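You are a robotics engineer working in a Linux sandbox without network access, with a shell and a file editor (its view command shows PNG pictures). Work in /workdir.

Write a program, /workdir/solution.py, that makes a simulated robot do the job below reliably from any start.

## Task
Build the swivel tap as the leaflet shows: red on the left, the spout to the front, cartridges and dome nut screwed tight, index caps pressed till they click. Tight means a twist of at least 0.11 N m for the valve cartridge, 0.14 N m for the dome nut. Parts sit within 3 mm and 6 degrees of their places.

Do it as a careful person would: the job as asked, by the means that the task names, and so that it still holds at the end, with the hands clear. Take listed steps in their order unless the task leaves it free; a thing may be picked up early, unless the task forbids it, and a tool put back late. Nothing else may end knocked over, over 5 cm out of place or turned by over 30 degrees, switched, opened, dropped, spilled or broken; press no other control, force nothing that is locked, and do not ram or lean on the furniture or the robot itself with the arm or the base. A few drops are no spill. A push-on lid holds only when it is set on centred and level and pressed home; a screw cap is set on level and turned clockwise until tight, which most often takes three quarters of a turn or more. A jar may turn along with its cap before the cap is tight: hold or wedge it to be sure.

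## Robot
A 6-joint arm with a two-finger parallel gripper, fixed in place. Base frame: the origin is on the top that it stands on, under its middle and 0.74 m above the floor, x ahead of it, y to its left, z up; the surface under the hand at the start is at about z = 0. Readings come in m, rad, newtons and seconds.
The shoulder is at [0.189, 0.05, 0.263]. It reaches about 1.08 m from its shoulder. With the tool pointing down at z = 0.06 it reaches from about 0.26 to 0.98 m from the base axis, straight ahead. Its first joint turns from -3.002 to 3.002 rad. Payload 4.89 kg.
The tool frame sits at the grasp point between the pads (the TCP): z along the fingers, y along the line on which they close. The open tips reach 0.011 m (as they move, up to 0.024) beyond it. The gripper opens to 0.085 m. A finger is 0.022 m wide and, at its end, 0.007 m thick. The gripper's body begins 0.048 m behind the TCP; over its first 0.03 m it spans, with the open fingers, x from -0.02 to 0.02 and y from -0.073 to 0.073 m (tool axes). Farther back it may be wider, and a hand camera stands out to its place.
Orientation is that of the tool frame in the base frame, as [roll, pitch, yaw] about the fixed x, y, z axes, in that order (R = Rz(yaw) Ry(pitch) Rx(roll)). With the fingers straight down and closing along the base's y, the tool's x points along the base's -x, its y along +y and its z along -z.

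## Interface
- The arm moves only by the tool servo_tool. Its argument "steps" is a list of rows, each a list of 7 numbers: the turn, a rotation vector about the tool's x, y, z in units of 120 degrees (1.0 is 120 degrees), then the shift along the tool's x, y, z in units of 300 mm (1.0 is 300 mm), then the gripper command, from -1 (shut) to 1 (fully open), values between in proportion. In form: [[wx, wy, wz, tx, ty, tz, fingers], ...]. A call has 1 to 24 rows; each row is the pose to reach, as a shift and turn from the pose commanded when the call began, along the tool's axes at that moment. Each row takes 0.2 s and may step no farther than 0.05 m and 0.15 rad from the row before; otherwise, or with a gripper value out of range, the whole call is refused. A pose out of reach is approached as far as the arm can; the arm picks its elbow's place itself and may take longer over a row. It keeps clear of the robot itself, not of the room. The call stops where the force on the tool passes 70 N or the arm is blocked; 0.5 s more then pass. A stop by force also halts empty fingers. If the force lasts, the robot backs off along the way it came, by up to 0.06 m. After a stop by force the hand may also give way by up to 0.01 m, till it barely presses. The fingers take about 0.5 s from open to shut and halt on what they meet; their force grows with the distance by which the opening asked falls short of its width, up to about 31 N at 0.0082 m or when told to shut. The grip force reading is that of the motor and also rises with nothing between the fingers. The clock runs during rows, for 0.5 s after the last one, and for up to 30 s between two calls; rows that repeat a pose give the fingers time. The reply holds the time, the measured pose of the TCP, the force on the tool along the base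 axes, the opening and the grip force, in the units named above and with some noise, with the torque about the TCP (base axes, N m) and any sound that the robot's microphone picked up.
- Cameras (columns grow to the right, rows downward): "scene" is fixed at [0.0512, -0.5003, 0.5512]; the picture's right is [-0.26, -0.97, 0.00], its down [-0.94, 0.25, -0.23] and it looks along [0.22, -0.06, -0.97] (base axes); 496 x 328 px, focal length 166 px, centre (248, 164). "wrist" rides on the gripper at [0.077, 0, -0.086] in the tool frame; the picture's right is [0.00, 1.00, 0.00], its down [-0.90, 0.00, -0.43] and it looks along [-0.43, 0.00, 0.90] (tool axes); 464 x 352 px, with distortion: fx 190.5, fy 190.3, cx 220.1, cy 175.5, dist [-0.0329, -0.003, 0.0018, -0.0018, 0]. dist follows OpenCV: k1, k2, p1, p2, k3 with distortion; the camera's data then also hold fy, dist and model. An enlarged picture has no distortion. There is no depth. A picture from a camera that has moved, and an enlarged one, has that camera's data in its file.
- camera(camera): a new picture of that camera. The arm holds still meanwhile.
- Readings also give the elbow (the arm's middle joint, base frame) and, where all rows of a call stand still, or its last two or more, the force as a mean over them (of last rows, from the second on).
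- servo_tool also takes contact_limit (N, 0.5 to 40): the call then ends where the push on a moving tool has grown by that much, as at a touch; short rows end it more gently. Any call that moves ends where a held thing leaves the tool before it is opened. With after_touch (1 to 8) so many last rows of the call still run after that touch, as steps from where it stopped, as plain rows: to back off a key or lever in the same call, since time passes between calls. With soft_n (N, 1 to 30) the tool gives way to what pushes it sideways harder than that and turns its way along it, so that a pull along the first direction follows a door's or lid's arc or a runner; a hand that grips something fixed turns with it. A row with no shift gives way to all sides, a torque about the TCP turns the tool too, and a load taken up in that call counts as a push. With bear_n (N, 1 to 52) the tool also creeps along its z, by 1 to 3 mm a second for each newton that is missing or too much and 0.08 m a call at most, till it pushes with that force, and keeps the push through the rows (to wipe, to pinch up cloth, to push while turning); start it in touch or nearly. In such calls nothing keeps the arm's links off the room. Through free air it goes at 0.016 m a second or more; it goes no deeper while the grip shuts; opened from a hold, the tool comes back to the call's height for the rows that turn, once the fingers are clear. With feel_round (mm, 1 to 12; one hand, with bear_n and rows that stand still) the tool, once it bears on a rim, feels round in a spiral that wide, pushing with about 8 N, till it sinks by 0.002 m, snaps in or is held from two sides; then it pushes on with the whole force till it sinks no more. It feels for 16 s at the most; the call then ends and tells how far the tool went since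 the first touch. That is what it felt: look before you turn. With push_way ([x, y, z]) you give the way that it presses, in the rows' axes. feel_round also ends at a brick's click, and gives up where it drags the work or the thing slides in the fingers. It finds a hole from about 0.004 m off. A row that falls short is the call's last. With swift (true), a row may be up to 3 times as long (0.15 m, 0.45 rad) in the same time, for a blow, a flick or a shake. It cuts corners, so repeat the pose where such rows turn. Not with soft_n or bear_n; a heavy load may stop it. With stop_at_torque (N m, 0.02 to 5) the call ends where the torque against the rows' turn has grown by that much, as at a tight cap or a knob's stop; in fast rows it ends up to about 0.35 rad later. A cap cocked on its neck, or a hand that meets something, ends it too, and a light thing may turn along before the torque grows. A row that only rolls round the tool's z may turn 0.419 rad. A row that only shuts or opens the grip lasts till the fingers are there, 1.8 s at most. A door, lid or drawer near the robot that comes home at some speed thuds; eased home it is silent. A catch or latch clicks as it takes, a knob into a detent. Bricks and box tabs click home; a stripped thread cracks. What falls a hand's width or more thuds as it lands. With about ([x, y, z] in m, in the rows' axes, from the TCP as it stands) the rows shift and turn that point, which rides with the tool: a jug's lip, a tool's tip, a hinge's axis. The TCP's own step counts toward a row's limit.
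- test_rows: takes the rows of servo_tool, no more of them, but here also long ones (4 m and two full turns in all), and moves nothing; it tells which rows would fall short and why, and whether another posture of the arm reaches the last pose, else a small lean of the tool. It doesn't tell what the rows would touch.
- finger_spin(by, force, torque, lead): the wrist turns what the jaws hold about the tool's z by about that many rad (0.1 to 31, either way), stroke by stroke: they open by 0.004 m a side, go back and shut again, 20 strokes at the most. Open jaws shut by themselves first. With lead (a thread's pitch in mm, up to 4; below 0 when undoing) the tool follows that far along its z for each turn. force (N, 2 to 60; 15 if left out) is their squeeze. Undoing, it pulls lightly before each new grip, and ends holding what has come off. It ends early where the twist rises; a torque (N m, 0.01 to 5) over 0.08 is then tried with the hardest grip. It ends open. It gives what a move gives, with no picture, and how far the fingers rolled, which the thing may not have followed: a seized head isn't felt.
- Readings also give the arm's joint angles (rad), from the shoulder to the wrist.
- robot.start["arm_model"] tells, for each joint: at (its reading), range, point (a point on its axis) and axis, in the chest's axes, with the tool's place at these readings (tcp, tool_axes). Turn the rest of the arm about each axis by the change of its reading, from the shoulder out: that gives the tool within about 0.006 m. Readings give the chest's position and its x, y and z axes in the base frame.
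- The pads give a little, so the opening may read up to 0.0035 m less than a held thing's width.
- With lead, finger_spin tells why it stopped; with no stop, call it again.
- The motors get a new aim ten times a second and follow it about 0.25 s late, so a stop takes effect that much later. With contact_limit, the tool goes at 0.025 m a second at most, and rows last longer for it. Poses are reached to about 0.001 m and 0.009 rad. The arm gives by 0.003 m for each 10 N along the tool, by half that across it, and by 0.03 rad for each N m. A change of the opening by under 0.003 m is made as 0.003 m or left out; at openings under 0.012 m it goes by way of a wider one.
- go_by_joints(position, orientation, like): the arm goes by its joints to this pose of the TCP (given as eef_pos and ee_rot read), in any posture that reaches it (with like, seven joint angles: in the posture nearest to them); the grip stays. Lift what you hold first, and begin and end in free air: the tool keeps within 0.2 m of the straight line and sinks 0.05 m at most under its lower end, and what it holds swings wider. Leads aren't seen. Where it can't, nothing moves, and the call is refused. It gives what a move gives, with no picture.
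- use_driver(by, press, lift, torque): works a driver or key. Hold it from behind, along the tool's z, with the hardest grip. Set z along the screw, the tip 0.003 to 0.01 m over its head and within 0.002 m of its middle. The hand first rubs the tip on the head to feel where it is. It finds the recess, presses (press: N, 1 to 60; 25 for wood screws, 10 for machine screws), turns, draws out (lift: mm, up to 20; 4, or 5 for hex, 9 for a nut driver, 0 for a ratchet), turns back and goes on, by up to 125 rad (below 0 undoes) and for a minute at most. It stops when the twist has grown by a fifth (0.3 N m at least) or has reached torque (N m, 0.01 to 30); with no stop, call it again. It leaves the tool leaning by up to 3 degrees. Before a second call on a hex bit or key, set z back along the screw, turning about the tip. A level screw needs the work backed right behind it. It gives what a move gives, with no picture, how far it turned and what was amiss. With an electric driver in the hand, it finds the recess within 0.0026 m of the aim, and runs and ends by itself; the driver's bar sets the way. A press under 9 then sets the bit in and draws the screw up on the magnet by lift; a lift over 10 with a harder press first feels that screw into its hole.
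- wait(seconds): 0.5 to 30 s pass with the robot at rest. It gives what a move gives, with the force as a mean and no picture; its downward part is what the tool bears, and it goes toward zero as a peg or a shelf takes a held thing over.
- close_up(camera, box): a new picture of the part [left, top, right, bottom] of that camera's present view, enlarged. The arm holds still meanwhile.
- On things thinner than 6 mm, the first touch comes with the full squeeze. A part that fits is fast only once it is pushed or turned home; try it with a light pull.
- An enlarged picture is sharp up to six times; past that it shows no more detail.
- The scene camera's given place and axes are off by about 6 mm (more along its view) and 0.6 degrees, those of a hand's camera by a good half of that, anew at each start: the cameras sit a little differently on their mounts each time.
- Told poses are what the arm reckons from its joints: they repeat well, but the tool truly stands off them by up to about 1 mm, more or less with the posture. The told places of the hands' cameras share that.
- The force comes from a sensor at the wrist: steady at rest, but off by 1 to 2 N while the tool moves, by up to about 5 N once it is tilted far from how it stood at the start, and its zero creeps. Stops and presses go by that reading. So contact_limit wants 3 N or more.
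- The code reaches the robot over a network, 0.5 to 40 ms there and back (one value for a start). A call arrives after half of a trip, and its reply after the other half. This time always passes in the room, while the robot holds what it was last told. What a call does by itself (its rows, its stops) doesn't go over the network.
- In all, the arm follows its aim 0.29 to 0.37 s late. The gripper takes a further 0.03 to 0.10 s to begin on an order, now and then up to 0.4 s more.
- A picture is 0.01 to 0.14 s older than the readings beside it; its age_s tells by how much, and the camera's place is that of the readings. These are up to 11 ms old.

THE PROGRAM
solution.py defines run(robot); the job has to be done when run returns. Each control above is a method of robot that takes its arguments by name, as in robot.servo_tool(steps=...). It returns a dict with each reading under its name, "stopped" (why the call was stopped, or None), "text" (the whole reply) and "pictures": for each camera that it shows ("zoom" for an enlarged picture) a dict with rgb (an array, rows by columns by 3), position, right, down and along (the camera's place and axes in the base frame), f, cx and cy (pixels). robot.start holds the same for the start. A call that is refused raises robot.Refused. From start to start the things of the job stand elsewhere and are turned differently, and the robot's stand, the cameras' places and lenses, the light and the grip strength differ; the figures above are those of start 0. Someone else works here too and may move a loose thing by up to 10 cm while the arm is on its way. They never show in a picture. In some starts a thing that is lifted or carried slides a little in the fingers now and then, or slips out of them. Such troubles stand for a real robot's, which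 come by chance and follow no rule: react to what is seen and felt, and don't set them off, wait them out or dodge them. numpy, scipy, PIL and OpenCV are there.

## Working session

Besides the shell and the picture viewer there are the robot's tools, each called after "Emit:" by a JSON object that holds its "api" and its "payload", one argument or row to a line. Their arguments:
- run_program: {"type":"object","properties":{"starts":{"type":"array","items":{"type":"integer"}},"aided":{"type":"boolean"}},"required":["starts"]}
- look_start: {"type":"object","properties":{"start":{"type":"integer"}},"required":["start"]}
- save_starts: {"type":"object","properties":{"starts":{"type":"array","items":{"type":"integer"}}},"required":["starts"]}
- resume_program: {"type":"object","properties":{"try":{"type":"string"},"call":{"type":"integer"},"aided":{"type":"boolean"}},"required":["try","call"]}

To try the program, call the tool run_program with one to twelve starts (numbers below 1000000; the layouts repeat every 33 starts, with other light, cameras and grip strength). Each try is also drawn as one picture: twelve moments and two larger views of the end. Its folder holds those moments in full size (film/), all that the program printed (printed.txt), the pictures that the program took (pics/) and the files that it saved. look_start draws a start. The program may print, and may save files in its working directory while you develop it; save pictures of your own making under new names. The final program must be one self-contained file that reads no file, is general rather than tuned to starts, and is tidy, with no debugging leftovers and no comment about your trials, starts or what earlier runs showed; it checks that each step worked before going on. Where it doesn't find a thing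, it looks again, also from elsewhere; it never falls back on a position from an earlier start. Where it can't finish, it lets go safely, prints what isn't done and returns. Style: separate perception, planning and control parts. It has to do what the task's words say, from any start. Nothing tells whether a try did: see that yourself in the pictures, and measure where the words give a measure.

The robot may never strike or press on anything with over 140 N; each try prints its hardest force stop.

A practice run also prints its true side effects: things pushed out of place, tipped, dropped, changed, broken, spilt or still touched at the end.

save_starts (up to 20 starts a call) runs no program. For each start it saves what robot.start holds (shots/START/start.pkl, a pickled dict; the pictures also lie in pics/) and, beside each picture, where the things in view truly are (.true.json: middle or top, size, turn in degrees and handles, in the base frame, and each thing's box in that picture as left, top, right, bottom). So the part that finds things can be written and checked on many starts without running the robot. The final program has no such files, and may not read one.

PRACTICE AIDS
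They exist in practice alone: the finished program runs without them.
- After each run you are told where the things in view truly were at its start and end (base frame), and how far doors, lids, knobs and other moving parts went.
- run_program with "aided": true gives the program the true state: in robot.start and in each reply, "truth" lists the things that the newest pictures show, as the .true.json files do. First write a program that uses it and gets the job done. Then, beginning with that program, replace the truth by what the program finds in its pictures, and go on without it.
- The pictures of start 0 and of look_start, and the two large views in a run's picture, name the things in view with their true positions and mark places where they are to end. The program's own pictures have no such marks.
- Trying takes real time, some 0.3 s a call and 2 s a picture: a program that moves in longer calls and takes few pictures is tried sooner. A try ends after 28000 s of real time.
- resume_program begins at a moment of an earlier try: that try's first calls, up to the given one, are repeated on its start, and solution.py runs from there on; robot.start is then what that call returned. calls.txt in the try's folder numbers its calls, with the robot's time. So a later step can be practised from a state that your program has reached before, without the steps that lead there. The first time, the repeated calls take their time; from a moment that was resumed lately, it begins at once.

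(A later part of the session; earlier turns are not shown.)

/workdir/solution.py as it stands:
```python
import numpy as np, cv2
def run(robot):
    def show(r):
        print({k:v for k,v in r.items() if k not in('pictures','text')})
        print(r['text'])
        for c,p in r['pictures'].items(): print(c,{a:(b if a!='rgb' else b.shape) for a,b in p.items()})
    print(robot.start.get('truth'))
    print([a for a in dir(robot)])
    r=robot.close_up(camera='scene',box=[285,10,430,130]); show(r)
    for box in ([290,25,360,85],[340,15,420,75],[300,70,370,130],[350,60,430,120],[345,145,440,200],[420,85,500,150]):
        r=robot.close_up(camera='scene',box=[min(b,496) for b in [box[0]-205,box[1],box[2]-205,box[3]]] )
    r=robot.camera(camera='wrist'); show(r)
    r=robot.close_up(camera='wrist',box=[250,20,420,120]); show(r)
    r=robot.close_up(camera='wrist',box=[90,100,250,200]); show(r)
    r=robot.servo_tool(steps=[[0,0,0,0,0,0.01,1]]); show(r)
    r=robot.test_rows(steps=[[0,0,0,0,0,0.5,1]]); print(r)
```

```bash
cd /workdir; ls runs/003_start5 runs/003_start5/*/; cut -c1-900 runs/003_start5/printed.txt; cat runs/003_start5/calls.txt
```

```text
runs/003_start5:
calls.txt
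film
film.png
pics
printed.txt
solution.py

runs/003_start5/film/:
00_0s.png
01_0s.png
02_0s.png
03_0s.png
04_0s.png
05_0s.png
06_1s.png
07_1s.png
08_1s.png
09_1s.png
10_1s.png
11_1s.png

runs/003_start5/pics/:
000_scene.json
000_scene.png
000_wrist.json
000_wrist.png
001_zoom.json
001_zoom.png
002_zoom.json
002_zoom.png
003_zoom.json
003_zoom.png
004_zoom.json
004_zoom.png
005_zoom.json
005_zoom.png
006_zoom.json
006_zoom.png
007_zoom.json
007_zoom.png
008_wrist.json
008_wrist.png
009_zoom.json
009_zoom.png
010_zoom.json
010_zoom.png
[{'name': 'base ring', 'centre': [0.113, 0.356, 0.005], 'size': [0.048, 0.048, 0.01], 'yaw': 105.0, 'tilt': 0, 'foot_top_z': [0.0, 0.01]}, {'name': 'valve shroud', 'centre': [0.137, 0.67, 0.015], 'size': [0.042, 0.042, 0.03], 'yaw': 118.0, 'tilt': 0, 'foot_top_z': [0.0, 0.03]}, {'name': 'fluted handle', 'centre': [0.432, 0.811, 0.012], 'size': [0.046, 0.046, 0.024], 'yaw': -98.0, 'tilt': 0, 'foot_top_z': [0.0, 0.024]}, {'name': 'base ring', 'centre': [0.355, 0.792, 0.005], 'size': [0.048, 0.048, 0.01], 'yaw': -119.0, 'tilt': 0, 'foot_top_z': [0.0, 0.01]}, {'name': 'valve shroud', 'centre': [0.404, 0.509, 0.015], 'size': [0.042, 0.042, 0.03], 'yaw': 26.0, 'tilt': 0, 'foot_top_z': [0.0, 0.03]}, {'name': 'fluted handle', 'centre': [0.343, 0.684, 0.012], 'size': [0.046, 0.046, 0.024], 'yaw': 37.0, 'tilt': 0, 'foot_top_z': [0.0, 0.024]}, {'name': 'bearing ring', 'centre': [0.162, 0.81, 0.005]
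['Refused', '__class__', '__copy__', '__deepcopy__', '__delattr__', '__dict__', '__dir__', '__doc__', '__eq__', '__firstlineno__', '__format__', '__ge__', '__getattr__', '__getattribute__', '__getstate__', '__gt__', '__hash__', '__init__', '__init_subclass__', '__le__', '__lt__', '__module__', '__ne__', '__new__', '__reduce__', '__reduce_ex__', '__repr__', '__setattr__', '__sizeof__', '__static_attributes__', '__str__', '__subclasshook__', '__weakref__', '_answer', '_n', 'start']
{'stopped': None, '2.73 times; it has an f, cx and cy of its own': '', 'truth': [{'name': 'base ring', 'centre': [0.113, 0.356, 0.005], 'size': [0.048, 0.048, 0.01], 'yaw': 105.0, 'tilt': 0, 'foot_top_z': [0.0, 0.01]}, {'name': 'valve shroud', 'centre': [0.137, 0.67, 0.015], 'size': [0.042, 0.042, 0.03], 'yaw': 118.0, 'tilt': 0, 'foot_top_z': [0.0, 0.03]}, {'name': 'fluted handle', 'centre': [0.432, 0.811, 0.012], 'size': [0.046, 0.046, 0.024], 'yaw': -98.0, 'tilt': 0, 'foot_top_z': [0.0, 0.024]}, {'name': 'base ring', 'centre': [0.355, 0.792, 0.005], 'size': [0.048, 0.048, 0.01], 'yaw': -119.0, 'tilt': 0, 'foot_top_z': [0.0, 0.01]}, {'name': 'valve shroud', 'centre': [0.404, 0.509, 0.015], 'size': [0.042, 0.042, 0.03], 'yaw': 26.0, 'tilt': 0, 'foot_top_z': [0.0, 0.03]}, {'name': 'fluted handle', 'centre': [0.343, 0.684, 0.012], 'size': [0.046, 0.046, 0.024], 'yaw': 37.0, 'tilt': 0, 'foo
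2.73 times; it has an f, cx and cy of its own
zoom {'position': array([0.0514, 0.4997, 0.7112]), 'right': array([-0.2337, -0.9723,  0.    ]), 'down': array([-0.9394,  0.2258, -0.2579]), 'along': array([ 0.2507, -0.0603, -0.9662]), 'f': 506.6, 'cx': -51.3, 'cy': 420.9, 'age_s': 0.113, 'rgb': (328, 496, 3)}
{'stopped': None, 'taken': '', 'truth': [{'name': 'base ring', 'centre': [0.113, 0.356, 0.005], 'size': [0.048, 0.048, 0.01], 'yaw': 105.0, 'tilt': 0, 'foot_top_z': [0.0, 0.01]}, {'name': 'valve shroud', 'centre': [0.137, 0.67, 0.015], 'size': [0.042, 0.042, 0.03], 'yaw': 118.0, 'tilt': 0, 'foot_top_z': [0.0, 0.03]}, {'name': 'fluted handle', 'centre': [0.432, 0.811, 0.012], 'size': [0.046, 0.046, 0.024], 'yaw': -98.0, 'tilt': 0, 'foot_top_z': [0.0, 0.024]}, {'name': 'base ring', 'centre': [0.355, 0.792, 0.005], 'size': [0.048, 0.048, 0.01], 'yaw': -119.0, 'tilt': 0, 'foot_top_z': [0.0, 0.01]}, {'name': 'valve shroud', 'centre': [0.404, 0.509, 0.015], 'size': [0.042, 0.042, 0.03], 'yaw': 26.0, 'tilt': 0, 'foot_top_z': [0.0, 0.03]}, {'name': 'fluted handle', 'centre': [0.343, 0.684, 0.012], 'size': [0.046, 0.046, 0.024], 'yaw': 37.0, 'tilt': 0, 'foot_top_z': [0.0, 0.024]}, {'name': 'beari
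taken
wrist {'position': array([0.2284, 0.3333, 0.4194]), 'right': array([-0.0013,  1.    ,  0.0016]), 'down': array([9.028e-01, 5.000e-04, 4.301e-01]), 'along': array([ 0.4301,  0.0021, -0.9028]), 'f': 190.5, 'cx': 220.1, 'cy': 175.5, 'fy': 190.3, 'dist': array([-0.0329, -0.003 ,  0.0018, -0.0018,  0.    ]), 'model': 'radial', 'age_s': 0.03, 'rgb': (352, 464, 3)}
{'stopped': None, '2.43 times; it has an f, cx and cy of its own': '', 'truth': [{'name': 'base ring', 'centre': [0.113, 0.356, 0.005], 'size': [0.048, 0.048, 0.01], 'yaw': 105.0, 'tilt': 0, 'foot_top_z': [0.0, 0.01]}, {'name': 'valve shroud', 'centre': [0.137, 0.67, 0.015], 'size': [0.042, 0.042, 0.03], 'yaw': 118.0, 'tilt': 0, 'foot_top_z': [0.0, 0.03]}, {'name': 'fluted handle', 'centre': [0.432, 0.811, 0.012], 'size': [0.046, 0.046, 0.024], 'yaw': -98.0, 'tilt': 0, 'foot_top_z': [0.0, 0.024]}, {'name': 'base ring', 'centre': [0.355, 0.792, 0.005], 'size': [0.048, 0.048, 0.01], 'yaw': -119.0, 'tilt': 0, 'foot_top_z': [0.0, 0.01]}, {'name': 'valve shroud', 'centre': [0.404, 0.509, 0.015], 'size': [0.042, 0.042, 0.03], 'yaw': 26.0, 'tilt': 0, 'foot_top_z': [0.0, 0.03]}, {'name': 'fluted handle', 'centre': [0.343, 0.684, 0.012], 'size': [0.046, 0.046, 0.024], 'yaw': 37.0, 'tilt': 0, 'foo
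2.43 times; it has an f, cx and cy of its own
zoom {'position': array([0.2284, 0.3333, 0.4194]), 'right': array([-0.0013,  1.    ,  0.0016]), 'down': array([9.028e-01, 5.000e-04, 4.301e-01]), 'along': array([ 0.4301,  0.0021, -0.9028]), 'f': 462.5, 'cx': -73.2, 'cy': 454.3, 'age_s': 0.016, 'rgb': (354, 464, 3)}
{'stopped': None, '2.85 times; it has an f, cx and cy of its own': '', 'truth': [{'name': 'base ring', 'centre': [0.113, 0.356, 0.005], 'size': [0.048, 0.048, 0.01], 'yaw': 105.0, 'tilt': 0, 'foot_top_z': [0.0, 0.01]}, {'name': 'valve shroud', 'centre': [0.137, 0.67, 0.015], 'size': [0.042, 0.042, 0.03], 'yaw': 118.0, 'tilt': 0, 'foot_top_z': [0.0, 0.03]}, {'name': 'fluted handle', 'centre': [0.432, 0.811, 0.012], 'size': [0.046, 0.046, 0.024], 'yaw': -98.0, 'tilt': 0, 'foot_top_z': [0.0, 0.024]}, {'name': 'base ring', 'centre': [0.355, 0.792, 0.005], 'size': [0.048, 0.048, 0.01], 'yaw': -119.0, 'tilt': 0, 'foot_top_z': [0.0, 0.01]}, {'name': 'valve shroud', 'centre': [0.404, 0.509, 0.015], 'size': [0.042, 0.042, 0.03], 'yaw': 26.0, 'tilt': 0, 'foot_top_z': [0.0, 0.03]}, {'name': 'fluted handle', 'centre': [0.343, 0.684, 0.012], 'size': [0.046, 0.046, 0.024], 'yaw': 37.0, 'tilt': 0, 'foo
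2.85 times; it has an f, cx and cy of its own
zoom {'position': array([0.2284, 0.3333, 0.4194]), 'right': array([-0.0014,  1.    ,  0.0016]), 'down': array([9.028e-01, 6.000e-04, 4.300e-01]), 'along': array([ 0.43  ,  0.0021, -0.9028]), 'f': 542.5, 'cx': 377.9, 'cy': 252.3, 'age_s': 0.046, 'rgb': (354, 464, 3)}
{'stopped': None, 't': 1.2, 'eef_pos': [0.3054, 0.3327, 0.3298], 'ee_rot': [3.142, 0.0, -3.142], 'force': [0.1, 0.3, 0.3], 'ft_torque': [-0.05, 0.02, 0.01], 'opening': 0.0851, 'grip_force': 0.0, 'joint angles': [0.606, -0.202, 0.0, 2.051, 1.848, 1.571, 0.606], 'elbow': [-0.015, -0.0429, 0.6789], "joints allow a turn about the tool's z of": [2.443, -3.665], 'chest position': [-0.0, -0.0001, 0.263], 'chest axes': [[1.0, 0.0, 0.0], [0.0, 1.0, 0.0], [0.0, 0.0, 1.0]], 'truth': [{'name': 'base ring', 'centre': [0.113, 0.356, 0.005], 'size': [0.048, 0.048, 0.01], 'yaw': 105.0, 'tilt': 0, 'foot_top_z': [0.0, 0.01]}, {'name': 'valve shroud', 'centre': [0.137, 0.67, 0.015], 'size': [0.042, 0.042, 0.03], 'yaw': 118.0, 'tilt': 0, 'foot_top_z': [0.0, 0.03]}, {'name': 'fluted handle', 'centre': [0.432, 0.811, 0.012], 'size': [0.046, 0.046, 0.024], 'yaw': -98.0, 'tilt': 0, 'foot_top_z': [0.0, 0.024]}, 
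t: 1.2
eef_pos: [0.3054, 0.3327, 0.3298]
ee_rot: [3.142, 0.0, -3.142]
force: [0.1, 0.3, 0.3]
ft_torque: [-0.05, 0.02, 0.01]
opening: 0.0851
grip_force: 0.0
joint angles: [0.606, -0.202, 0.0, 2.051, 1.848, 1.571, 0.606]
elbow: [-0.015, -0.0429, 0.6789]
joints allow a turn about the tool's z of: [2.443, -3.665]
chest position: [-0.0, -0.0001, 0.263]
chest axes: [[1.0, 0.0, 0.0], [0.0, 1.0, 0.0], [0.0, 0.0, 1.0]]
{'stopped': None, 'text': 'every row is in reach', 'every row is in reach': '', 'truth': [{'name': 'base ring', 'centre': [0.113, 0.356, 0.005], 'size': [0.048, 0.048, 0.01], 'yaw': 105.0, 'tilt': 0, 'foot_top_z': [0.0, 0.01]}, {'name': 'valve shroud', 'centre': [0.137, 0.67, 0.015], 'size': [0.042, 0.042, 0.03], 'yaw': 118.0, 'tilt': 0, 'foot_top_z': [0.0, 0.03]}, {'name': 'fluted handle', 'centre': [0.432, 0.811, 0.012], 'size': [0.046, 0.046, 0.024], 'yaw': -98.0, 'tilt': 0, 'foot_top_z': [0.0, 0.024]}, {'name': 'base ring', 'centre': [0.355, 0.792, 0.005], 'size': [0.048, 0.048, 0.01], 'yaw': -119.0, 'tilt': 0, 'foot_top_z': [0.0, 0.01]}, {'name': 'valve shroud', 'centre': [0.404, 0.509, 0.015], 'size': [0.042, 0.042, 0.03], 'yaw': 26.0, 'tilt': 0, 'foot_top_z': [0.0, 0.03]}, {'name': 'fluted handle', 'centre': [0.343, 0.684, 0.012], 'size': [0.046, 0.046, 0.024], 'yaw': 37.0, 'tilt'
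1 0.0 s close_up
2 0.1 s close_up
3 0.1 s close_up
4 0.1 s close_up
5 0.1 s close_up
6 0.2 s close_up
7 0.2 s close_up
8 0.2 s camera
9 0.3 s close_up
10 0.3 s close_up
11 1.2 s servo_tool
12 1.2 s test_rows
```

View /workdir/runs/003_start5/film.png

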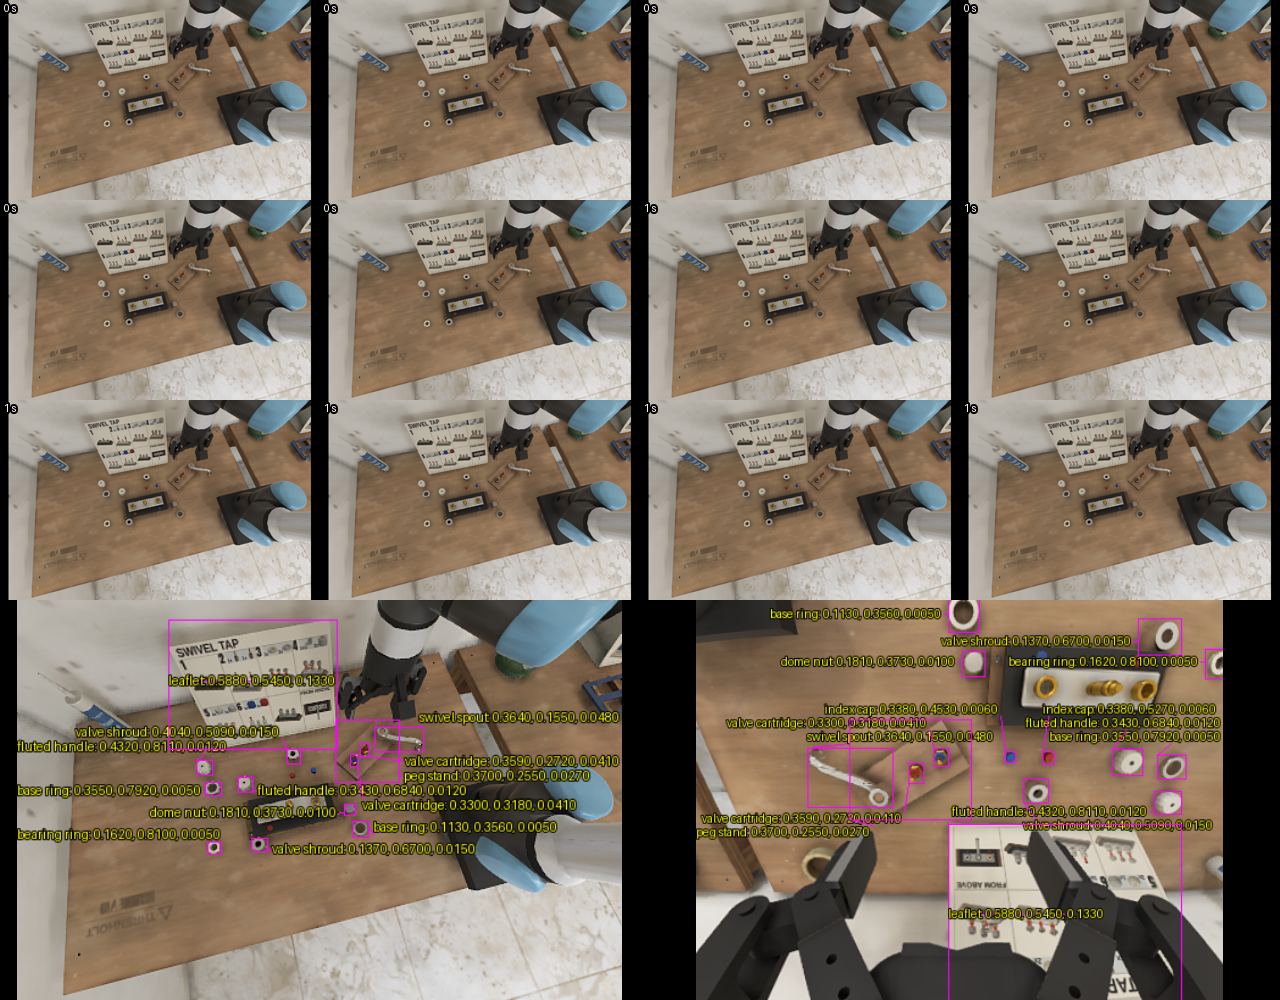

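```bash
cd /workdir; cat > tmp/mont.py <<'EOF'
import sys, cv2, numpy as np
def mont(files,out,cols=3,scale=1.0,label=True):
    ims=[cv2.imread(f) if isinstance(f,str) else f for f in files]
    ims=[cv2.resize(i,None,fx=scale,fy=scale,interpolation=cv2.INTER_CUBIC if scale>1 else cv2.INTER_AREA) for i in ims]
    h=max(i.shape[0] for i in ims); w=max(i.shape[1] for i in ims)
    rows=(len(ims)+cols-1)//cols
    M=np.zeros((rows*h,cols*w,3),np.uint8)
    for k,i in enumerate(ims):
        if label and isinstance(files[k],str): cv2.putText(i,files[k].split('/')[-1][:-4],(3,14),0,0.45,(0,255,255),1)
        M[k//cols*h:k//cols*h+i.shape[0],k%cols*w:k%cols*w+i.shape[1]]=i
    cv2.imwrite(out,M)
if __name__=='__main__':
    mont(sys.argv[4:],sys.argv[1],int(sys.argv[2]),float(sys.argv[3]))
EOF
python3 tmp/mont.py tmp/a.png 3 1.2 runs/003_start5/pics/0{01,02,03,04,05,06,07,09,10}_zoom.png
```

```text
(no output)
```

View /workdir/tmp/a.png

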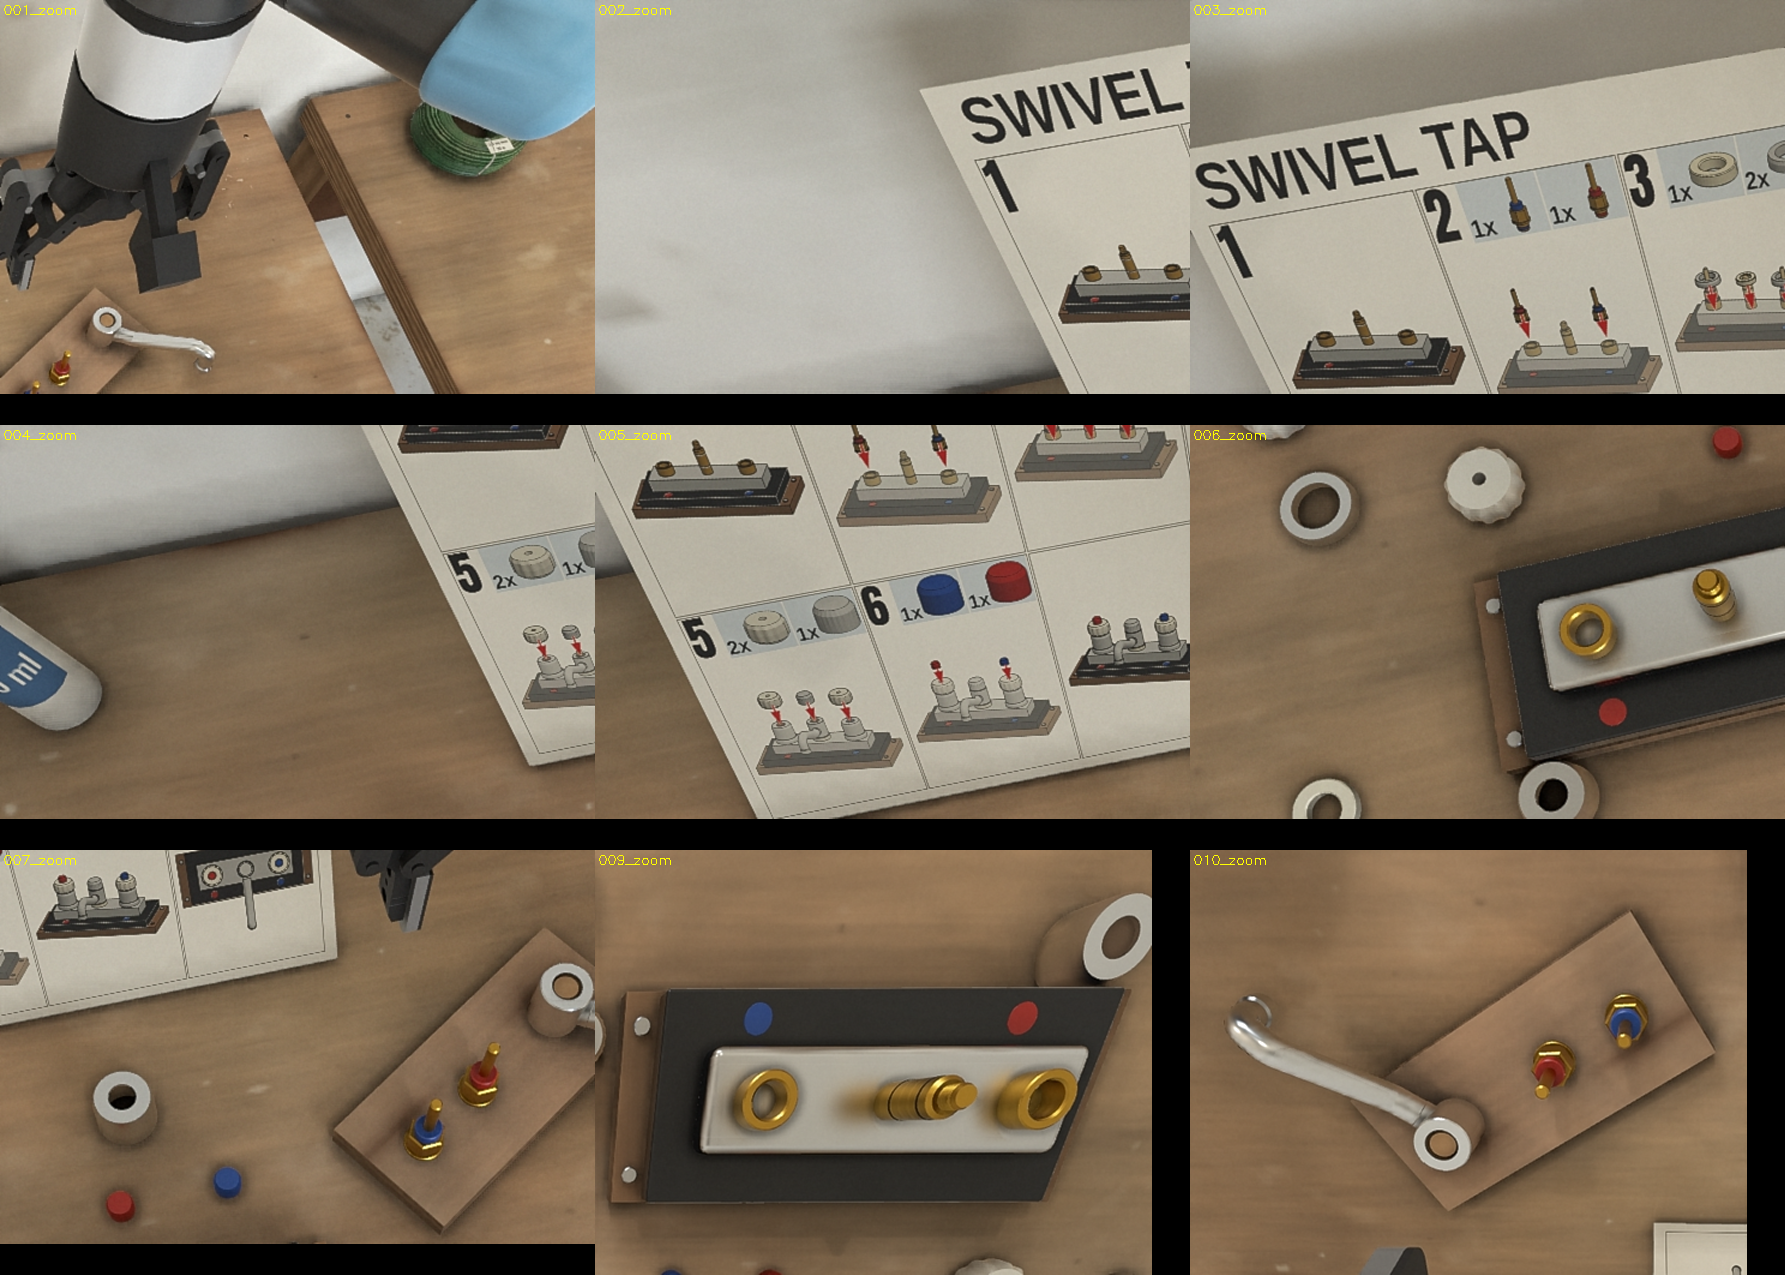

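```bash
cd /workdir; mkdir -p dev; cat > dev/lib0.py <<'EOF'
import numpy as np, cv2, pickle
from scipy.spatial.transform import Rotation as Rot
def down(yaw,tilt=0.0):
    """tool down, tool x (camera side) pointing along yaw; tilt: about tool y"""
    c,s=np.cos(yaw),np.sin(yaw)
    R=np.array([[c,s,0],[s,-c,0],[0,0,-1.]])
    return R@Rot.from_rotvec([0,tilt,0]).as_matrix()
class Arm:
    def __init__(s,robot):
        s.r=robot; s.grip=1.0; s.take(robot.start)
    def take(s,r):
        if 'eef_pos' in r:
            s.last=r; s.p=np.array(r['eef_pos']); s.R=Rot.from_euler('xyz',r['ee_rot']).as_matrix(); s.q=np.array(r['joint angles'])
        if 'truth' in r: s.truth=r['truth']
        return r
    def rows(s,p,R,step=0.045,turn=0.14,nmin=1):
        d=s.R.T@(np.array(p)-s.p); w=Rot.from_matrix(s.R.T@R).as_rotvec()
        n=int(max(nmin,np.ceil(np.linalg.norm(d)/step),np.ceil(np.linalg.norm(w)/turn)))
        return [list(w*k/n/np.radians(120))+list(d*k/n/0.3)+[s.grip] for k in range(1,n+1)]
    def move(s,p,R=None,step=0.045,**kw):
        if R is None: R=s.R
        for _ in range(6):
            rows=s.rows(p,R,step)
            r=s.take(s.r.servo_tool(steps=rows[:24],**kw))
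            if r['stopped']: print('STOP',r['stopped']); break
            if len(rows)<=24: break
        return r
    def zoom(s,pt,half,cam='wrist'):
        pic=s.r.camera(camera=cam)['pictures'][cam]
        return s.zoom_with(pic,pt,half,cam)
    def zoom_with(s,pic,pt,half,cam='wrist'):
        d=np.array(pt)-pic['position']; z=d@pic['along']
        u=pic['cx']+pic['f']*(d@pic['right'])/z; v=pic['cy']+pic['f']*(d@pic['down'])/z
        h=half*pic['f']/z
        H,W=pic['rgb'].shape[:2]
        box=[int(max(0,u-h*W/H)),int(max(0,v-h)),int(min(W,u+h*W/H)),int(min(H,v+h))]
        return s.take(s.r.close_up(camera=cam,box=box))['pictures']['zoom']
CAM=np.array([0.077,0,-0.086]); LOOK=np.array([-0.43,0,0.903])
def look_pose(pt,yaw,tilt,dist,lookdir=np.array([-0.1,0,1.0])):
    R=down(yaw,tilt); l=lookdir/np.linalg.norm(lookdir)
    return np.array(pt)-R@(CAM+l*dist),R
EOF
cat dev/lib0.py > solution.py; cat >> solution.py <<'EOF'
def run(robot):
    a=Arm(robot)
    T={t['name']:t for t in robot.start['truth']}
    pics={}
    # leaflet
    pic=robot.start['pictures']['scene']
    for i,(y,z,x) in enumerate([(0.70,0.19,0.63),(0.60,0.19,0.63),(0.50,0.19,0.63),(0.40,0.19,0.63),(0.70,0.06,0.54),(0.60,0.06,0.54),(0.50,0.06,0.54),(0.40,0.06,0.54)]):
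        pass
    p,R=look_pose([0.588,0.545,0.133],np.pi,0.0,0.33,np.array([-0.9,0,1.0]))
    print(p)
    # camera on the far side from fingers is awkward: look with the camera leading
    R=down(np.pi,-0.5); p=np.array([0.36,0.545,0.36]); print(R)
    a.move(p,R)
    pic=robot.camera(camera='wrist')['pictures']['wrist']
    for i,(y,z,x) in enumerate([(0.70,0.17,0.615),(0.60,0.17,0.615),(0.50,0.17,0.615),(0.40,0.17,0.615),(0.70,0.06,0.54),(0.60,0.06,0.54),(0.50,0.06,0.54),(0.40,0.06,0.54)]):
        try: a.zoom_with(pic,[x,y,z],0.07)
        except robot.Refused as e: print(e)
    a.move([0.3,0.545,0.35],down(np.pi))
    pic=robot.start['pictures']['scene']
    for i,(y,z,x) in enumerate([(0.70,0.17,0.615),(0.60,0.17,0.615),(0.50,0.17,0.615),(0.40,0.17,0.615),(0.70,0.06,0.54),(0.60,0.06,0.54),(0.50,0.06,0.54),(0.40,0.06,0.54)]):
        pass
EOF
```

```text
(no output)
```

Emit:
{"api": "run_program", "payload": {
  "starts": [5],
  "aided": true
}}

```text
start 5: the program ran to its end; ended at 3 s after 11 calls; force stops 0; side effects: none; picture: runs/004_start5/film.png
truly, at the start (base frame, m): base ring middle [0.113, 0.356, 0.005], turned 105.0 degrees; valve shroud middle [0.137, 0.67, 0.015], turned 118.0 degrees; fluted handle middle [0.432, 0.811, 0.012], turned -98.0 degrees; base ring middle [0.355, 0.792, 0.005], turned -119.0 degrees; valve shroud middle [0.404, 0.509, 0.015], turned 26.0 degrees; fluted handle middle [0.343, 0.684, 0.012], turned 37.0 degrees; bearing ring middle [0.162, 0.81, 0.005], turned 152.0 degrees; swivel spout middle [0.364, 0.155, 0.048], turned -37.0 degrees; valve cartridge middle [0.359, 0.272, 0.041], turned -58.0 degrees; index cap middle [0.338, 0.527, 0.006], turned -71.0 degrees; valve cartridge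 middle [0.33, 0.318, 0.041], turned -58.0 degrees; index cap middle [0.338, 0.453, 0.006], turned -82.0 degrees; dome nut middle [0.181, 0.373, 0.01], turned -126.0 degrees; peg stand middle [0.37, 0.255, 0.027], turned -58.0 degrees; leaflet middle [0.588, 0.545, 0.133], turned -91.0 degrees
truly, at the end (base frame, m): base ring middle [0.113, 0.356, 0.005], turned 105.0 degrees; valve shroud middle [0.137, 0.67, 0.015], turned 118.0 degrees; fluted handle middle [0.432, 0.811, 0.012], turned -98.0 degrees; base ring middle [0.355, 0.792, 0.005], turned -119.0 degrees; valve shroud middle [0.404, 0.509, 0.015], turned 26.0 degrees; fluted handle middle [0.343, 0.684, 0.012], turned 37.0 degrees; bearing ring middle [0.162, 0.81, 0.005], turned 152.0 degrees; swivel spout middle [0.364, 0.155, 0.048], turned -37.0 degrees; valve cartridge middle [0.359, 0.272, 0.041], turned -58.0 degrees; index cap middle [0.338, 0.527, 0.006], turned -71.0 degrees; valve cartridge middle [0.33, 0.318, 0.041], turned -58.0 degrees; index cap middle [0.338, 0.453, 0.006], turned -82.0 degrees; dome nut middle [0.181, 0.373, 0.01], turned -126.0 degrees; leaflet middle [0.588, 0.545, 0.133], turned -91.0 degrees
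[0.44424164 0.545      0.29228707]
[[-8.77582562e-01  1.22464680e-16  4.79425539e-01]
 [ 1.07472868e-16  1.00000000e+00 -5.87126951e-17]
 [-4.79425539e-01  0.00000000e+00 -8.77582562e-01]]
```

```bash
cd /workdir; python3 tmp/mont.py tmp/a.png 3 1.25 runs/004_start5/pics/0{02,03,04,05,06,07,08,09,10}*.png; ls runs/004_start5/pics
```

```text
000_scene.json
000_scene.png
000_wrist.json
000_wrist.png
002_wrist.json
002_wrist.png
003_zoom.json
003_zoom.png
004_zoom.json
004_zoom.png
005_zoom.json
005_zoom.png
006_zoom.json
006_zoom.png
007_zoom.json
007_zoom.png
008_zoom.json
008_zoom.png
009_zoom.json
009_zoom.png
010_zoom.json
010_zoom.png
```

View /workdir/tmp/a.png

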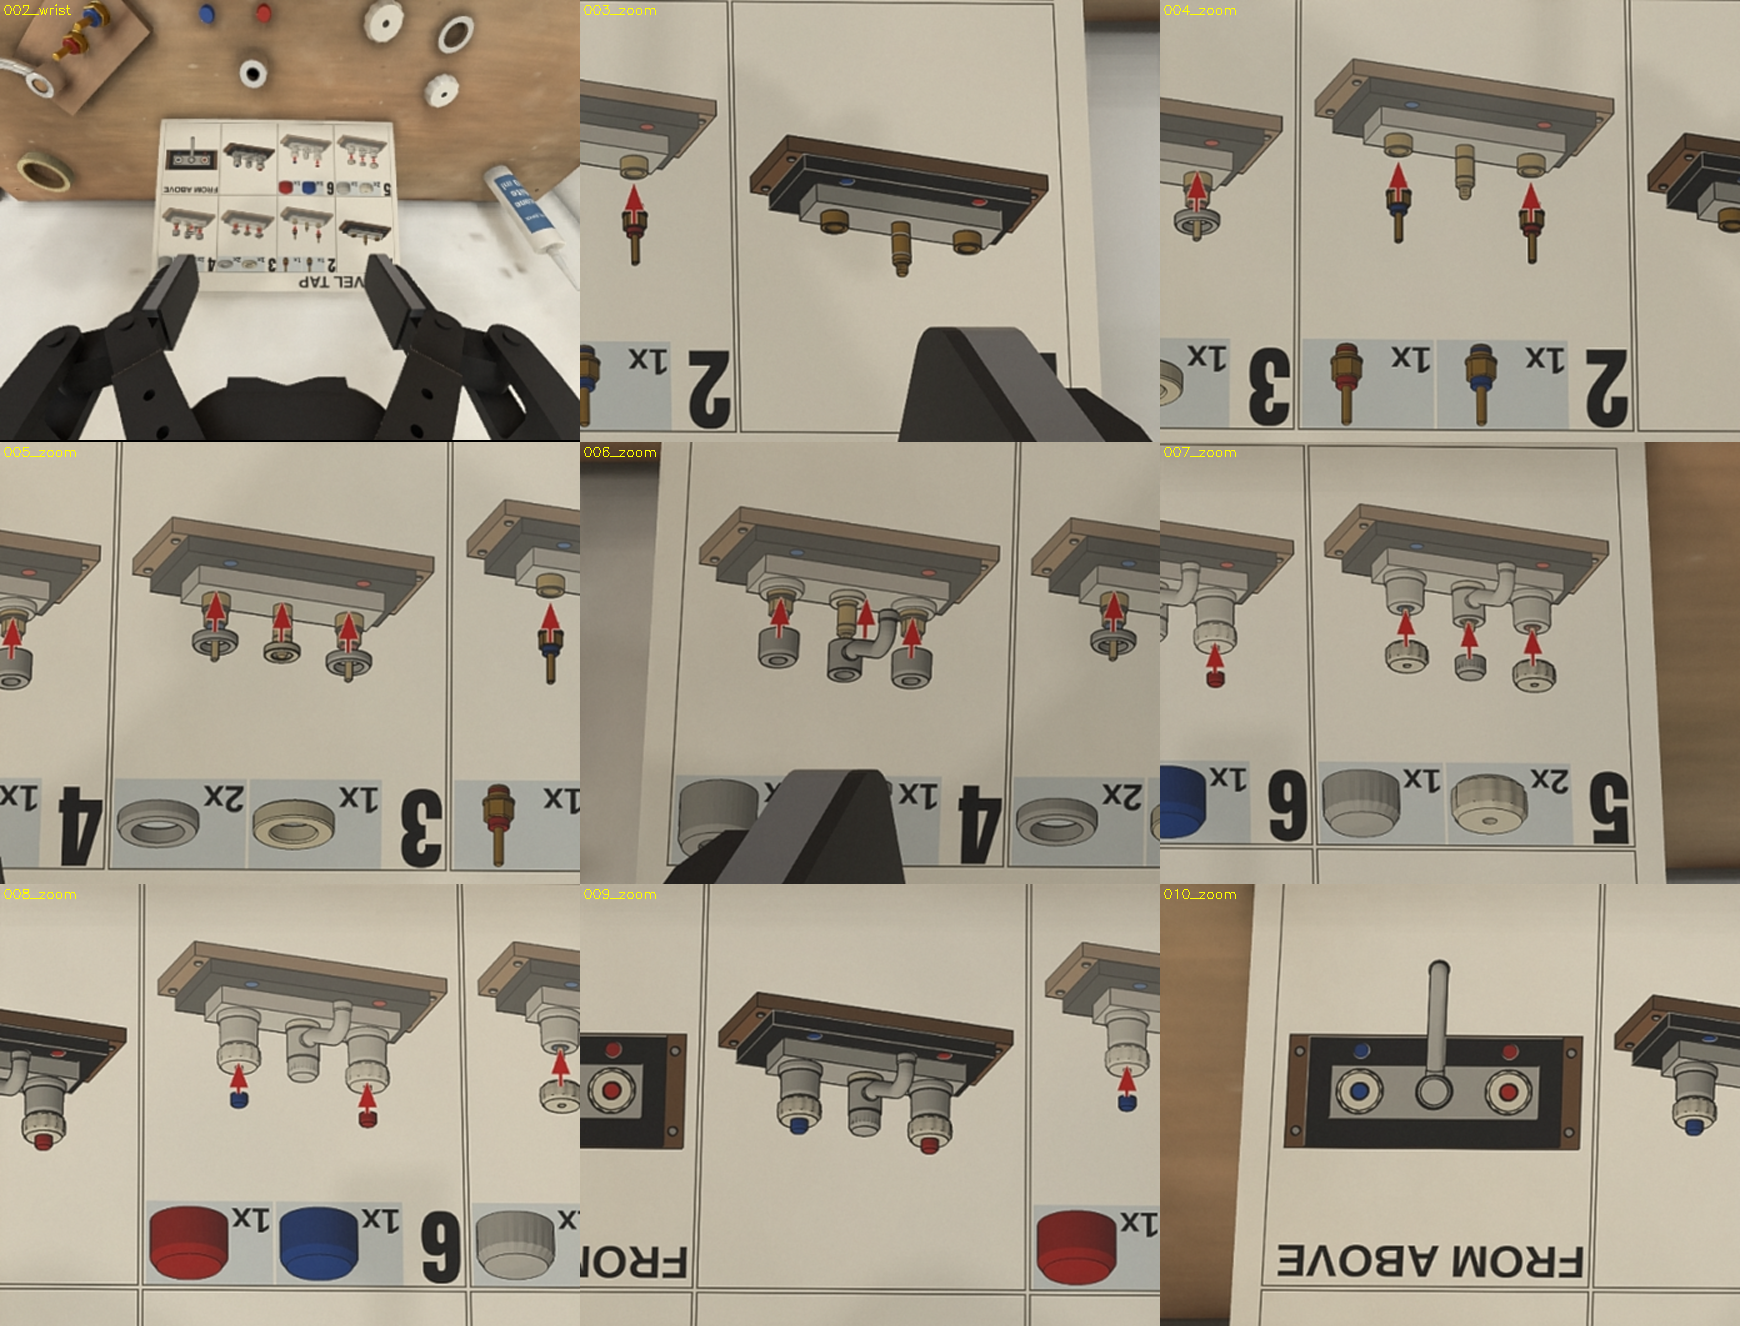

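```bash
cd /workdir; python3 -c "
import json,numpy as np,pickle
for s in range(20):
    T={}
    for c in ['scene','wrist']:
        for t in json.load(open(f'shots/{s}/pics/000_{c}.true.json'))['things']:
            T[(t['name'],tuple(t['centre']))]=t
    print(s,len(T),' | '.join(f\"{k[0].split()[-1][:4]} {k[1][0]:.2f},{k[1][1]:.2f}\" for k in T))
    print('    ',sorted(set((t['name'][:8],tuple(t['size']),t['foot_top_z'][0],t['tilt']) for t in T.values()))) if s<3 else None
    print('    r',np.round(sorted(np.hypot(k[1][0],k[1][1]) for k in T),2))
"
cat dev/lib0.py > solution.py; cat >> solution.py <<'EOF'
def run(robot):
    a=Arm(robot)
    pics={}
    def shot(name,pt,half):
        pics[name]=a.zoom(pt,half)
    # body near (0.22,0.55)
    B=np.array([0.22,0.55,0.05])
    for i,(yaw,tilt,dist,ld) in enumerate([(np.pi,0,0.25,0.0),(np.pi,0,0.25,-0.35),(np.pi/2,0,0.25,0.0),(0.3,0,0.25,0.0),(np.pi,-0.7,0.27,-0.3),(np.pi,-0.95,0.3,-0.3)]):
        p,R=look_pose(B,yaw,tilt,dist,np.array([ld,0,1.0]))
        print(i,p)
        a.move([a.p[0],a.p[1],max(a.p[2],0.25)]); a.move([p[0],p[1],max(p[2],0.25)],R); a.move(p,R)
        pic=robot.camera(camera='wrist')['pictures']['wrist']; pics[f'full{i}']=pic
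        pics[f'body{i}']=a.zoom_with(pic,B,0.11)
        for k,dy in enumerate([-0.076,0,0.076]):
            pics[f'body{i}_{k}']=a.zoom_with(pic,B+[0,dy,0.02],0.045)
    pickle.dump(pics,open('body5.pkl','wb'))
EOF
```

```text
0 13 ring 0.24,-0.65 | shro 0.48,-0.86 | hand 0.46,-0.67 | ring 0.39,-0.45 | shro 0.14,-0.38 | hand 0.33,-0.75 | ring 0.49,-0.78 | spou -0.01,-0.36 | cart 0.01,-0.48 | cap 0.20,-0.59 | cart 0.05,-0.52 | cap 0.17,-0.62 | nut 0.14,-0.29
     [('base rin', (0.048, 0.048, 0.01), 0.0, 0), ('bearing ', (0.038, 0.038, 0.009), 0.0, 0), ('dome nut', (0.034, 0.034, 0.02), 0.0, 0), ('fluted h', (0.046, 0.046, 0.024), 0.0, 0), ('index ca', (0.019, 0.019, 0.013), 0.0, 0), ('swivel s', (0.036, 0.159, 0.061), 0.015, 1), ('valve ca', (0.027, 0.027, 0.07), 0.006, 0), ('valve sh', (0.042, 0.042, 0.03), 0.0, 0)]
    r [0.32 0.37 0.41 0.48 0.53 0.59 0.63 0.64 0.69 0.81 0.82 0.92 0.98]
1 13 ring 0.37,0.00 | shro 0.68,0.02 | hand 0.65,-0.28 | ring 0.57,-0.31 | shro 0.48,-0.32 | hand 0.74,-0.29 | ring 0.78,0.02 | spou 0.21,-0.24 | cart 0.32,-0.29 | cap 0.55,-0.22 | cart 0.38,-0.28 | cap 0.42,-0.20 | nut 0.35,-0.13
     [('base rin', (0.048, 0.048, 0.01), 0.0, 0), ('bearing ', (0.038, 0.038, 0.009), 0.0, 0), ('dome nut', (0.034, 0.034, 0.02), 0.0, 0), ('fluted h', (0.046, 0.046, 0.024), 0.0, 0), ('index ca', (0.019, 0.019, 0.013), 0.0, 0), ('swivel s', (0.036, 0.159, 0.061), 0.015, 1), ('valve ca', (0.027, 0.027, 0.07), 0.006, 0), ('valve sh', (0.042, 0.042, 0.03), 0.0, 0)]
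    r [0.32 0.37 0.38 0.43 0.47 0.47 0.58 0.59 0.65 0.68 0.71 0.78 0.8 ]
2 13 ring 0.80,-0.09 | shro 0.47,-0.03 | hand 0.54,-0.24 | ring 0.56,0.08 | shro 0.60,-0.02 | hand 0.32,-0.03 | ring 0.35,-0.18 | spou 0.94,-0.02 | cart 0.86,0.06 | cap 0.66,0.02 | cart 0.81,0.08 | cap 0.69,-0.06 | nut 0.89,-0.19
     [('base rin', (0.048, 0.048, 0.01), 0.0, 0), ('bearing ', (0.038, 0.038, 0.009), 0.0, 0), ('dome nut', (0.034, 0.034, 0.02), 0.0, 0), ('fluted h', (0.046, 0.046, 0.024), 0.0, 0), ('index ca', (0.019, 0.019, 0.013), 0.0, 0), ('swivel s', (0.036, 0.159, 0.061), 0.015, 1), ('valve ca', (0.027, 0.027, 0.07), 0.006, 0), ('valve sh', (0.042, 0.042, 0.03), 0.0, 0)]
    r [0.32 0.39 0.47 0.57 0.59 0.6  0.66 0.7  0.81 0.81 0.86 0.91 0.94]
3 11 ring 0.78,-0.26 | shro 0.36,-0.06 | hand 0.43,-0.35 | ring 0.60,-0.28 | shro 0.67,0.04 | hand 0.54,-0.00 | ring 0.30,-0.23 | spou 1.01,-0.08 | cart 0.94,0.01 | cart 0.88,0.02 | nut 0.79,-0.09
    r [0.37 0.38 0.54 0.55 0.66 0.67 0.79 0.83 0.88 0.94 1.02]
4 13 ring 0.62,-0.31 | shro 0.82,-0.27 | hand 0.84,-0.35 | ring 0.57,-0.43 | shro 0.57,-0.12 | hand 0.84,-0.17 | ring 0.94,-0.21 | spou 0.20,-0.29 | cart 0.29,-0.37 | cap 0.53,-0.29 | cart 0.34,-0.38 | cap 0.48,-0.36 | nut 0.30,-0.19
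    r [0.35 0.36 0.47 0.51 0.58 0.6  0.6  0.7  0.71 0.86 0.86 0.91 0.96]
5 15 ring 0.11,0.36 | shro 0.14,0.67 | hand 0.43,0.81 | ring 0.35,0.79 | shro 0.40,0.51 | hand 0.34,0.68 | ring 0.16,0.81 | spou 0.36,0.15 | cart 0.36,0.27 | cap 0.34,0.53 | cart 0.33,0.32 | cap 0.34,0.45 | nut 0.18,0.37 | stan 0.37,0.26 | leaf 0.59,0.55
    r [0.37 0.4  0.41 0.45 0.45 0.46 0.57 0.63 0.65 0.68 0.77 0.8  0.83 0.87
 0.92]
6 15 ring 0.46,0.27 | shro 0.64,0.16 | hand 0.45,0.37 | ring 0.80,0.32 | shro 0.39,0.09 | hand 0.56,0.38 | ring 0.84,0.48 | spou 0.35,-0.09 | cart 0.46,-0.04 | cap 0.59,0.09 | cart 0.50,-0.00 | cap 0.65,0.08 | nut 0.39,0.01 | stan 0.45,-0.06 | roll 0.45,-0.41
    r [0.36 0.39 0.4  0.45 0.47 0.5  0.53 0.58 0.6  0.61 0.66 0.66 0.68 0.86
 0.97]
7 13 ring 0.61,-0.05 | shro 0.48,-0.37 | hand 0.68,0.03 | ring 0.73,-0.30 | shro 0.45,0.04 | hand 0.92,-0.23 | ring 0.82,-0.03 | spou 0.20,-0.27 | cart 0.29,-0.33 | cap 0.57,-0.30 | cart 0.35,-0.34 | cap 0.60,-0.25 | nut 0.39,-0.15
    r [0.33 0.42 0.44 0.45 0.48 0.61 0.61 0.64 0.65 0.68 0.79 0.82 0.94]
8 13 ring 0.97,-0.12 | shro 0.35,-0.00 | hand 0.58,0.13 | ring 0.45,-0.17 | shro 0.45,0.09 | hand 0.23,-0.14 | ring 0.55,0.05 | spou 0.97,-0.04 | cart 0.88,0.04 | cap 0.60,-0.01 | cart 0.83,0.04 | cap 0.53,-0.01 | nut 0.78,-0.10
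    r [0.27 0.35 0.46 0.48 0.53 0.55 0.6  0.6  0.78 0.83 0.88 0.97 0.98]
9 15 ring 0.38,0.05 | shro 0.72,-0.25 | hand 0.91,-0.14 | ring 0.72,0.05 | shro 0.61,-0.17 | hand 0.56,-0.27 | ring 0.65,-0.26 | spou 0.23,-0.19 | cart 0.33,-0.24 | cap 0.51,-0.18 | cart 0.39,-0.24 | cap 0.50,-0.23 | nut 0.38,-0.05 | leaf 0.61,-0.43 | stan 0.31,-0.24
    r [0.3  0.38 0.38 0.4  0.41 0.46 0.55 0.55 0.63 0.63 0.7  0.72 0.75 0.76
 0.92]
10 11 ring 0.29,-0.95 | shro 0.02,-0.35 | hand 0.28,-0.27 | ring 0.41,-0.51 | shro 0.09,-0.53 | hand 0.20,-0.15 | ring 0.40,-0.35 | spou 0.35,-0.81 | cart 0.42,-0.71 | cart 0.43,-0.65 | nut 0.25,-0.62
    r [0.24 0.35 0.39 0.53 0.53 0.65 0.67 0.78 0.82 0.88 1.  ]
11 15 ring 0.63,-0.08 | shro 0.49,-0.34 | hand 0.62,0.02 | ring 0.84,-0.32 | shro 0.41,-0.21 | hand 0.90,-0.10 | ring 0.88,-0.24 | spou 0.21,-0.31 | cart 0.32,-0.35 | cap 0.56,-0.32 | cart 0.37,-0.33 | cap 0.62,-0.25 | nut 0.37,-0.14 | leaf 0.56,-0.54 | stan 0.30,-0.35
    r [0.37 0.4  0.46 0.46 0.47 0.5  0.6  0.62 0.64 0.65 0.67 0.78 0.9  0.9
 0.91]
12 15 ring 0.42,-0.12 | shro 0.60,-0.03 | hand 0.78,-0.38 | ring 0.84,-0.17 | shro 0.52,-0.43 | hand 0.37,-0.24 | ring 0.72,-0.22 | spou 0.16,-0.37 | cart 0.26,-0.42 | cap 0.55,-0.34 | cart 0.32,-0.41 | cap 0.40,-0.32 | nut 0.28,-0.26 | leaf 0.55,-0.60 | stan 0.24,-0.42
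    r [0.38 0.4  0.43 0.44 0.49 0.49 0.51 0.52 0.6  0.65 0.67 0.75 0.81 0.86
 0.86]
13 13 ring 0.35,0.11 | shro 0.73,-0.17 | hand 0.53,-0.26 | ring 0.66,0.08 | shro 0.38,-0.15 | hand 0.39,-0.24 | ring 0.82,-0.06 | spou 0.18,-0.16 | cart 0.22,-0.21 | cap 0.58,-0.17 | cart 0.27,-0.23 | cap 0.54,-0.20 | nut 0.39,0.01
    r [0.24 0.31 0.36 0.37 0.39 0.41 0.45 0.57 0.59 0.6  0.66 0.75 0.82]
14 14 ring 0.42,-0.43 | shro 0.76,-0.20 | hand 0.75,-0.41 | ring 0.58,-0.36 | shro 0.36,-0.26 | hand 0.78,-0.32 | ring 0.55,-0.14 | spou 0.15,-0.38 | cart 0.25,-0.39 | cap 0.50,-0.29 | cart 0.31,-0.38 | cap 0.40,-0.33 | nut 0.29,-0.19 | leaf 0.54,-0.60
    r [0.34 0.41 0.44 0.47 0.49 0.51 0.57 0.58 0.61 0.68 0.78 0.8  0.85 0.85]
15 12 ring 0.42,-0.39 | shro 0.54,-0.64 | hand 0.55,-0.77 | ring 0.53,-0.47 | shro 0.20,-0.40 | hand 0.41,-0.63 | ring 0.22,-0.58 | spou 0.05,-0.32 | cart 0.07,-0.43 | cap 0.32,-0.54 | cart 0.11,-0.47 | nut 0.17,-0.25
    r [0.3  0.32 0.44 0.44 0.48 0.57 0.62 0.62 0.71 0.75 0.83 0.95]
16 13 ring 0.40,-0.17 | shro 0.69,-0.12 | hand 0.88,-0.35 | ring 0.73,-0.37 | shro 0.53,-0.40 | hand 0.60,-0.11 | ring 0.80,-0.12 | spou 0.20,-0.25 | cart 0.25,-0.36 | cap 0.65,-0.35 | cart 0.30,-0.39 | cap 0.48,-0.34 | nut 0.43,-0.30
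    r [0.32 0.44 0.44 0.49 0.53 0.59 0.61 0.67 0.71 0.74 0.81 0.82 0.95]
17 15 ring 0.68,-0.27 | shro 0.68,-0.04 | hand 0.72,-0.37 | ring 0.53,-0.36 | shro 0.44,-0.29 | hand 0.83,-0.32 | ring 0.94,-0.12 | spou 0.21,-0.28 | cart 0.31,-0.34 | cap 0.56,-0.25 | cart 0.37,-0.34 | cap 0.43,-0.20 | nut 0.35,-0.21 | leaf 0.59,-0.55 | stan 0.29,-0.34
    r [0.35 0.41 0.45 0.46 0.47 0.5  0.53 0.61 0.64 0.68 0.74 0.81 0.81 0.89
 0.95]
18 13 ring 0.40,-0.22 | shro 0.79,-0.39 | hand 0.67,-0.33 | ring 0.78,-0.19 | shro 0.22,-0.10 | hand 0.96,-0.31 | ring 0.87,-0.21 | spou 0.27,-0.32 | cart 0.39,-0.34 | cart 0.44,-0.33 | nut 0.29,-0.15 | roll 0.08,-0.56 | stan 0.37,-0.35
    r [0.24 0.33 0.42 0.46 0.51 0.52 0.55 0.56 0.74 0.81 0.88 0.9  1.01]
19 12 ring 0.81,-0.30 | shro 0.40,-0.03 | hand 0.47,-0.22 | ring 0.58,0.03 | shro 0.68,0.04 | hand 0.65,-0.26 | ring 0.36,-0.10 | spou 0.95,-0.01 | cap 0.64,-0.04 | cart 0.83,0.05 | cap 0.75,0.01 | nut 0.94,-0.13
    r [0.37 0.4  0.52 0.58 0.64 0.68 0.7  0.75 0.83 0.86 0.94 0.95]
```

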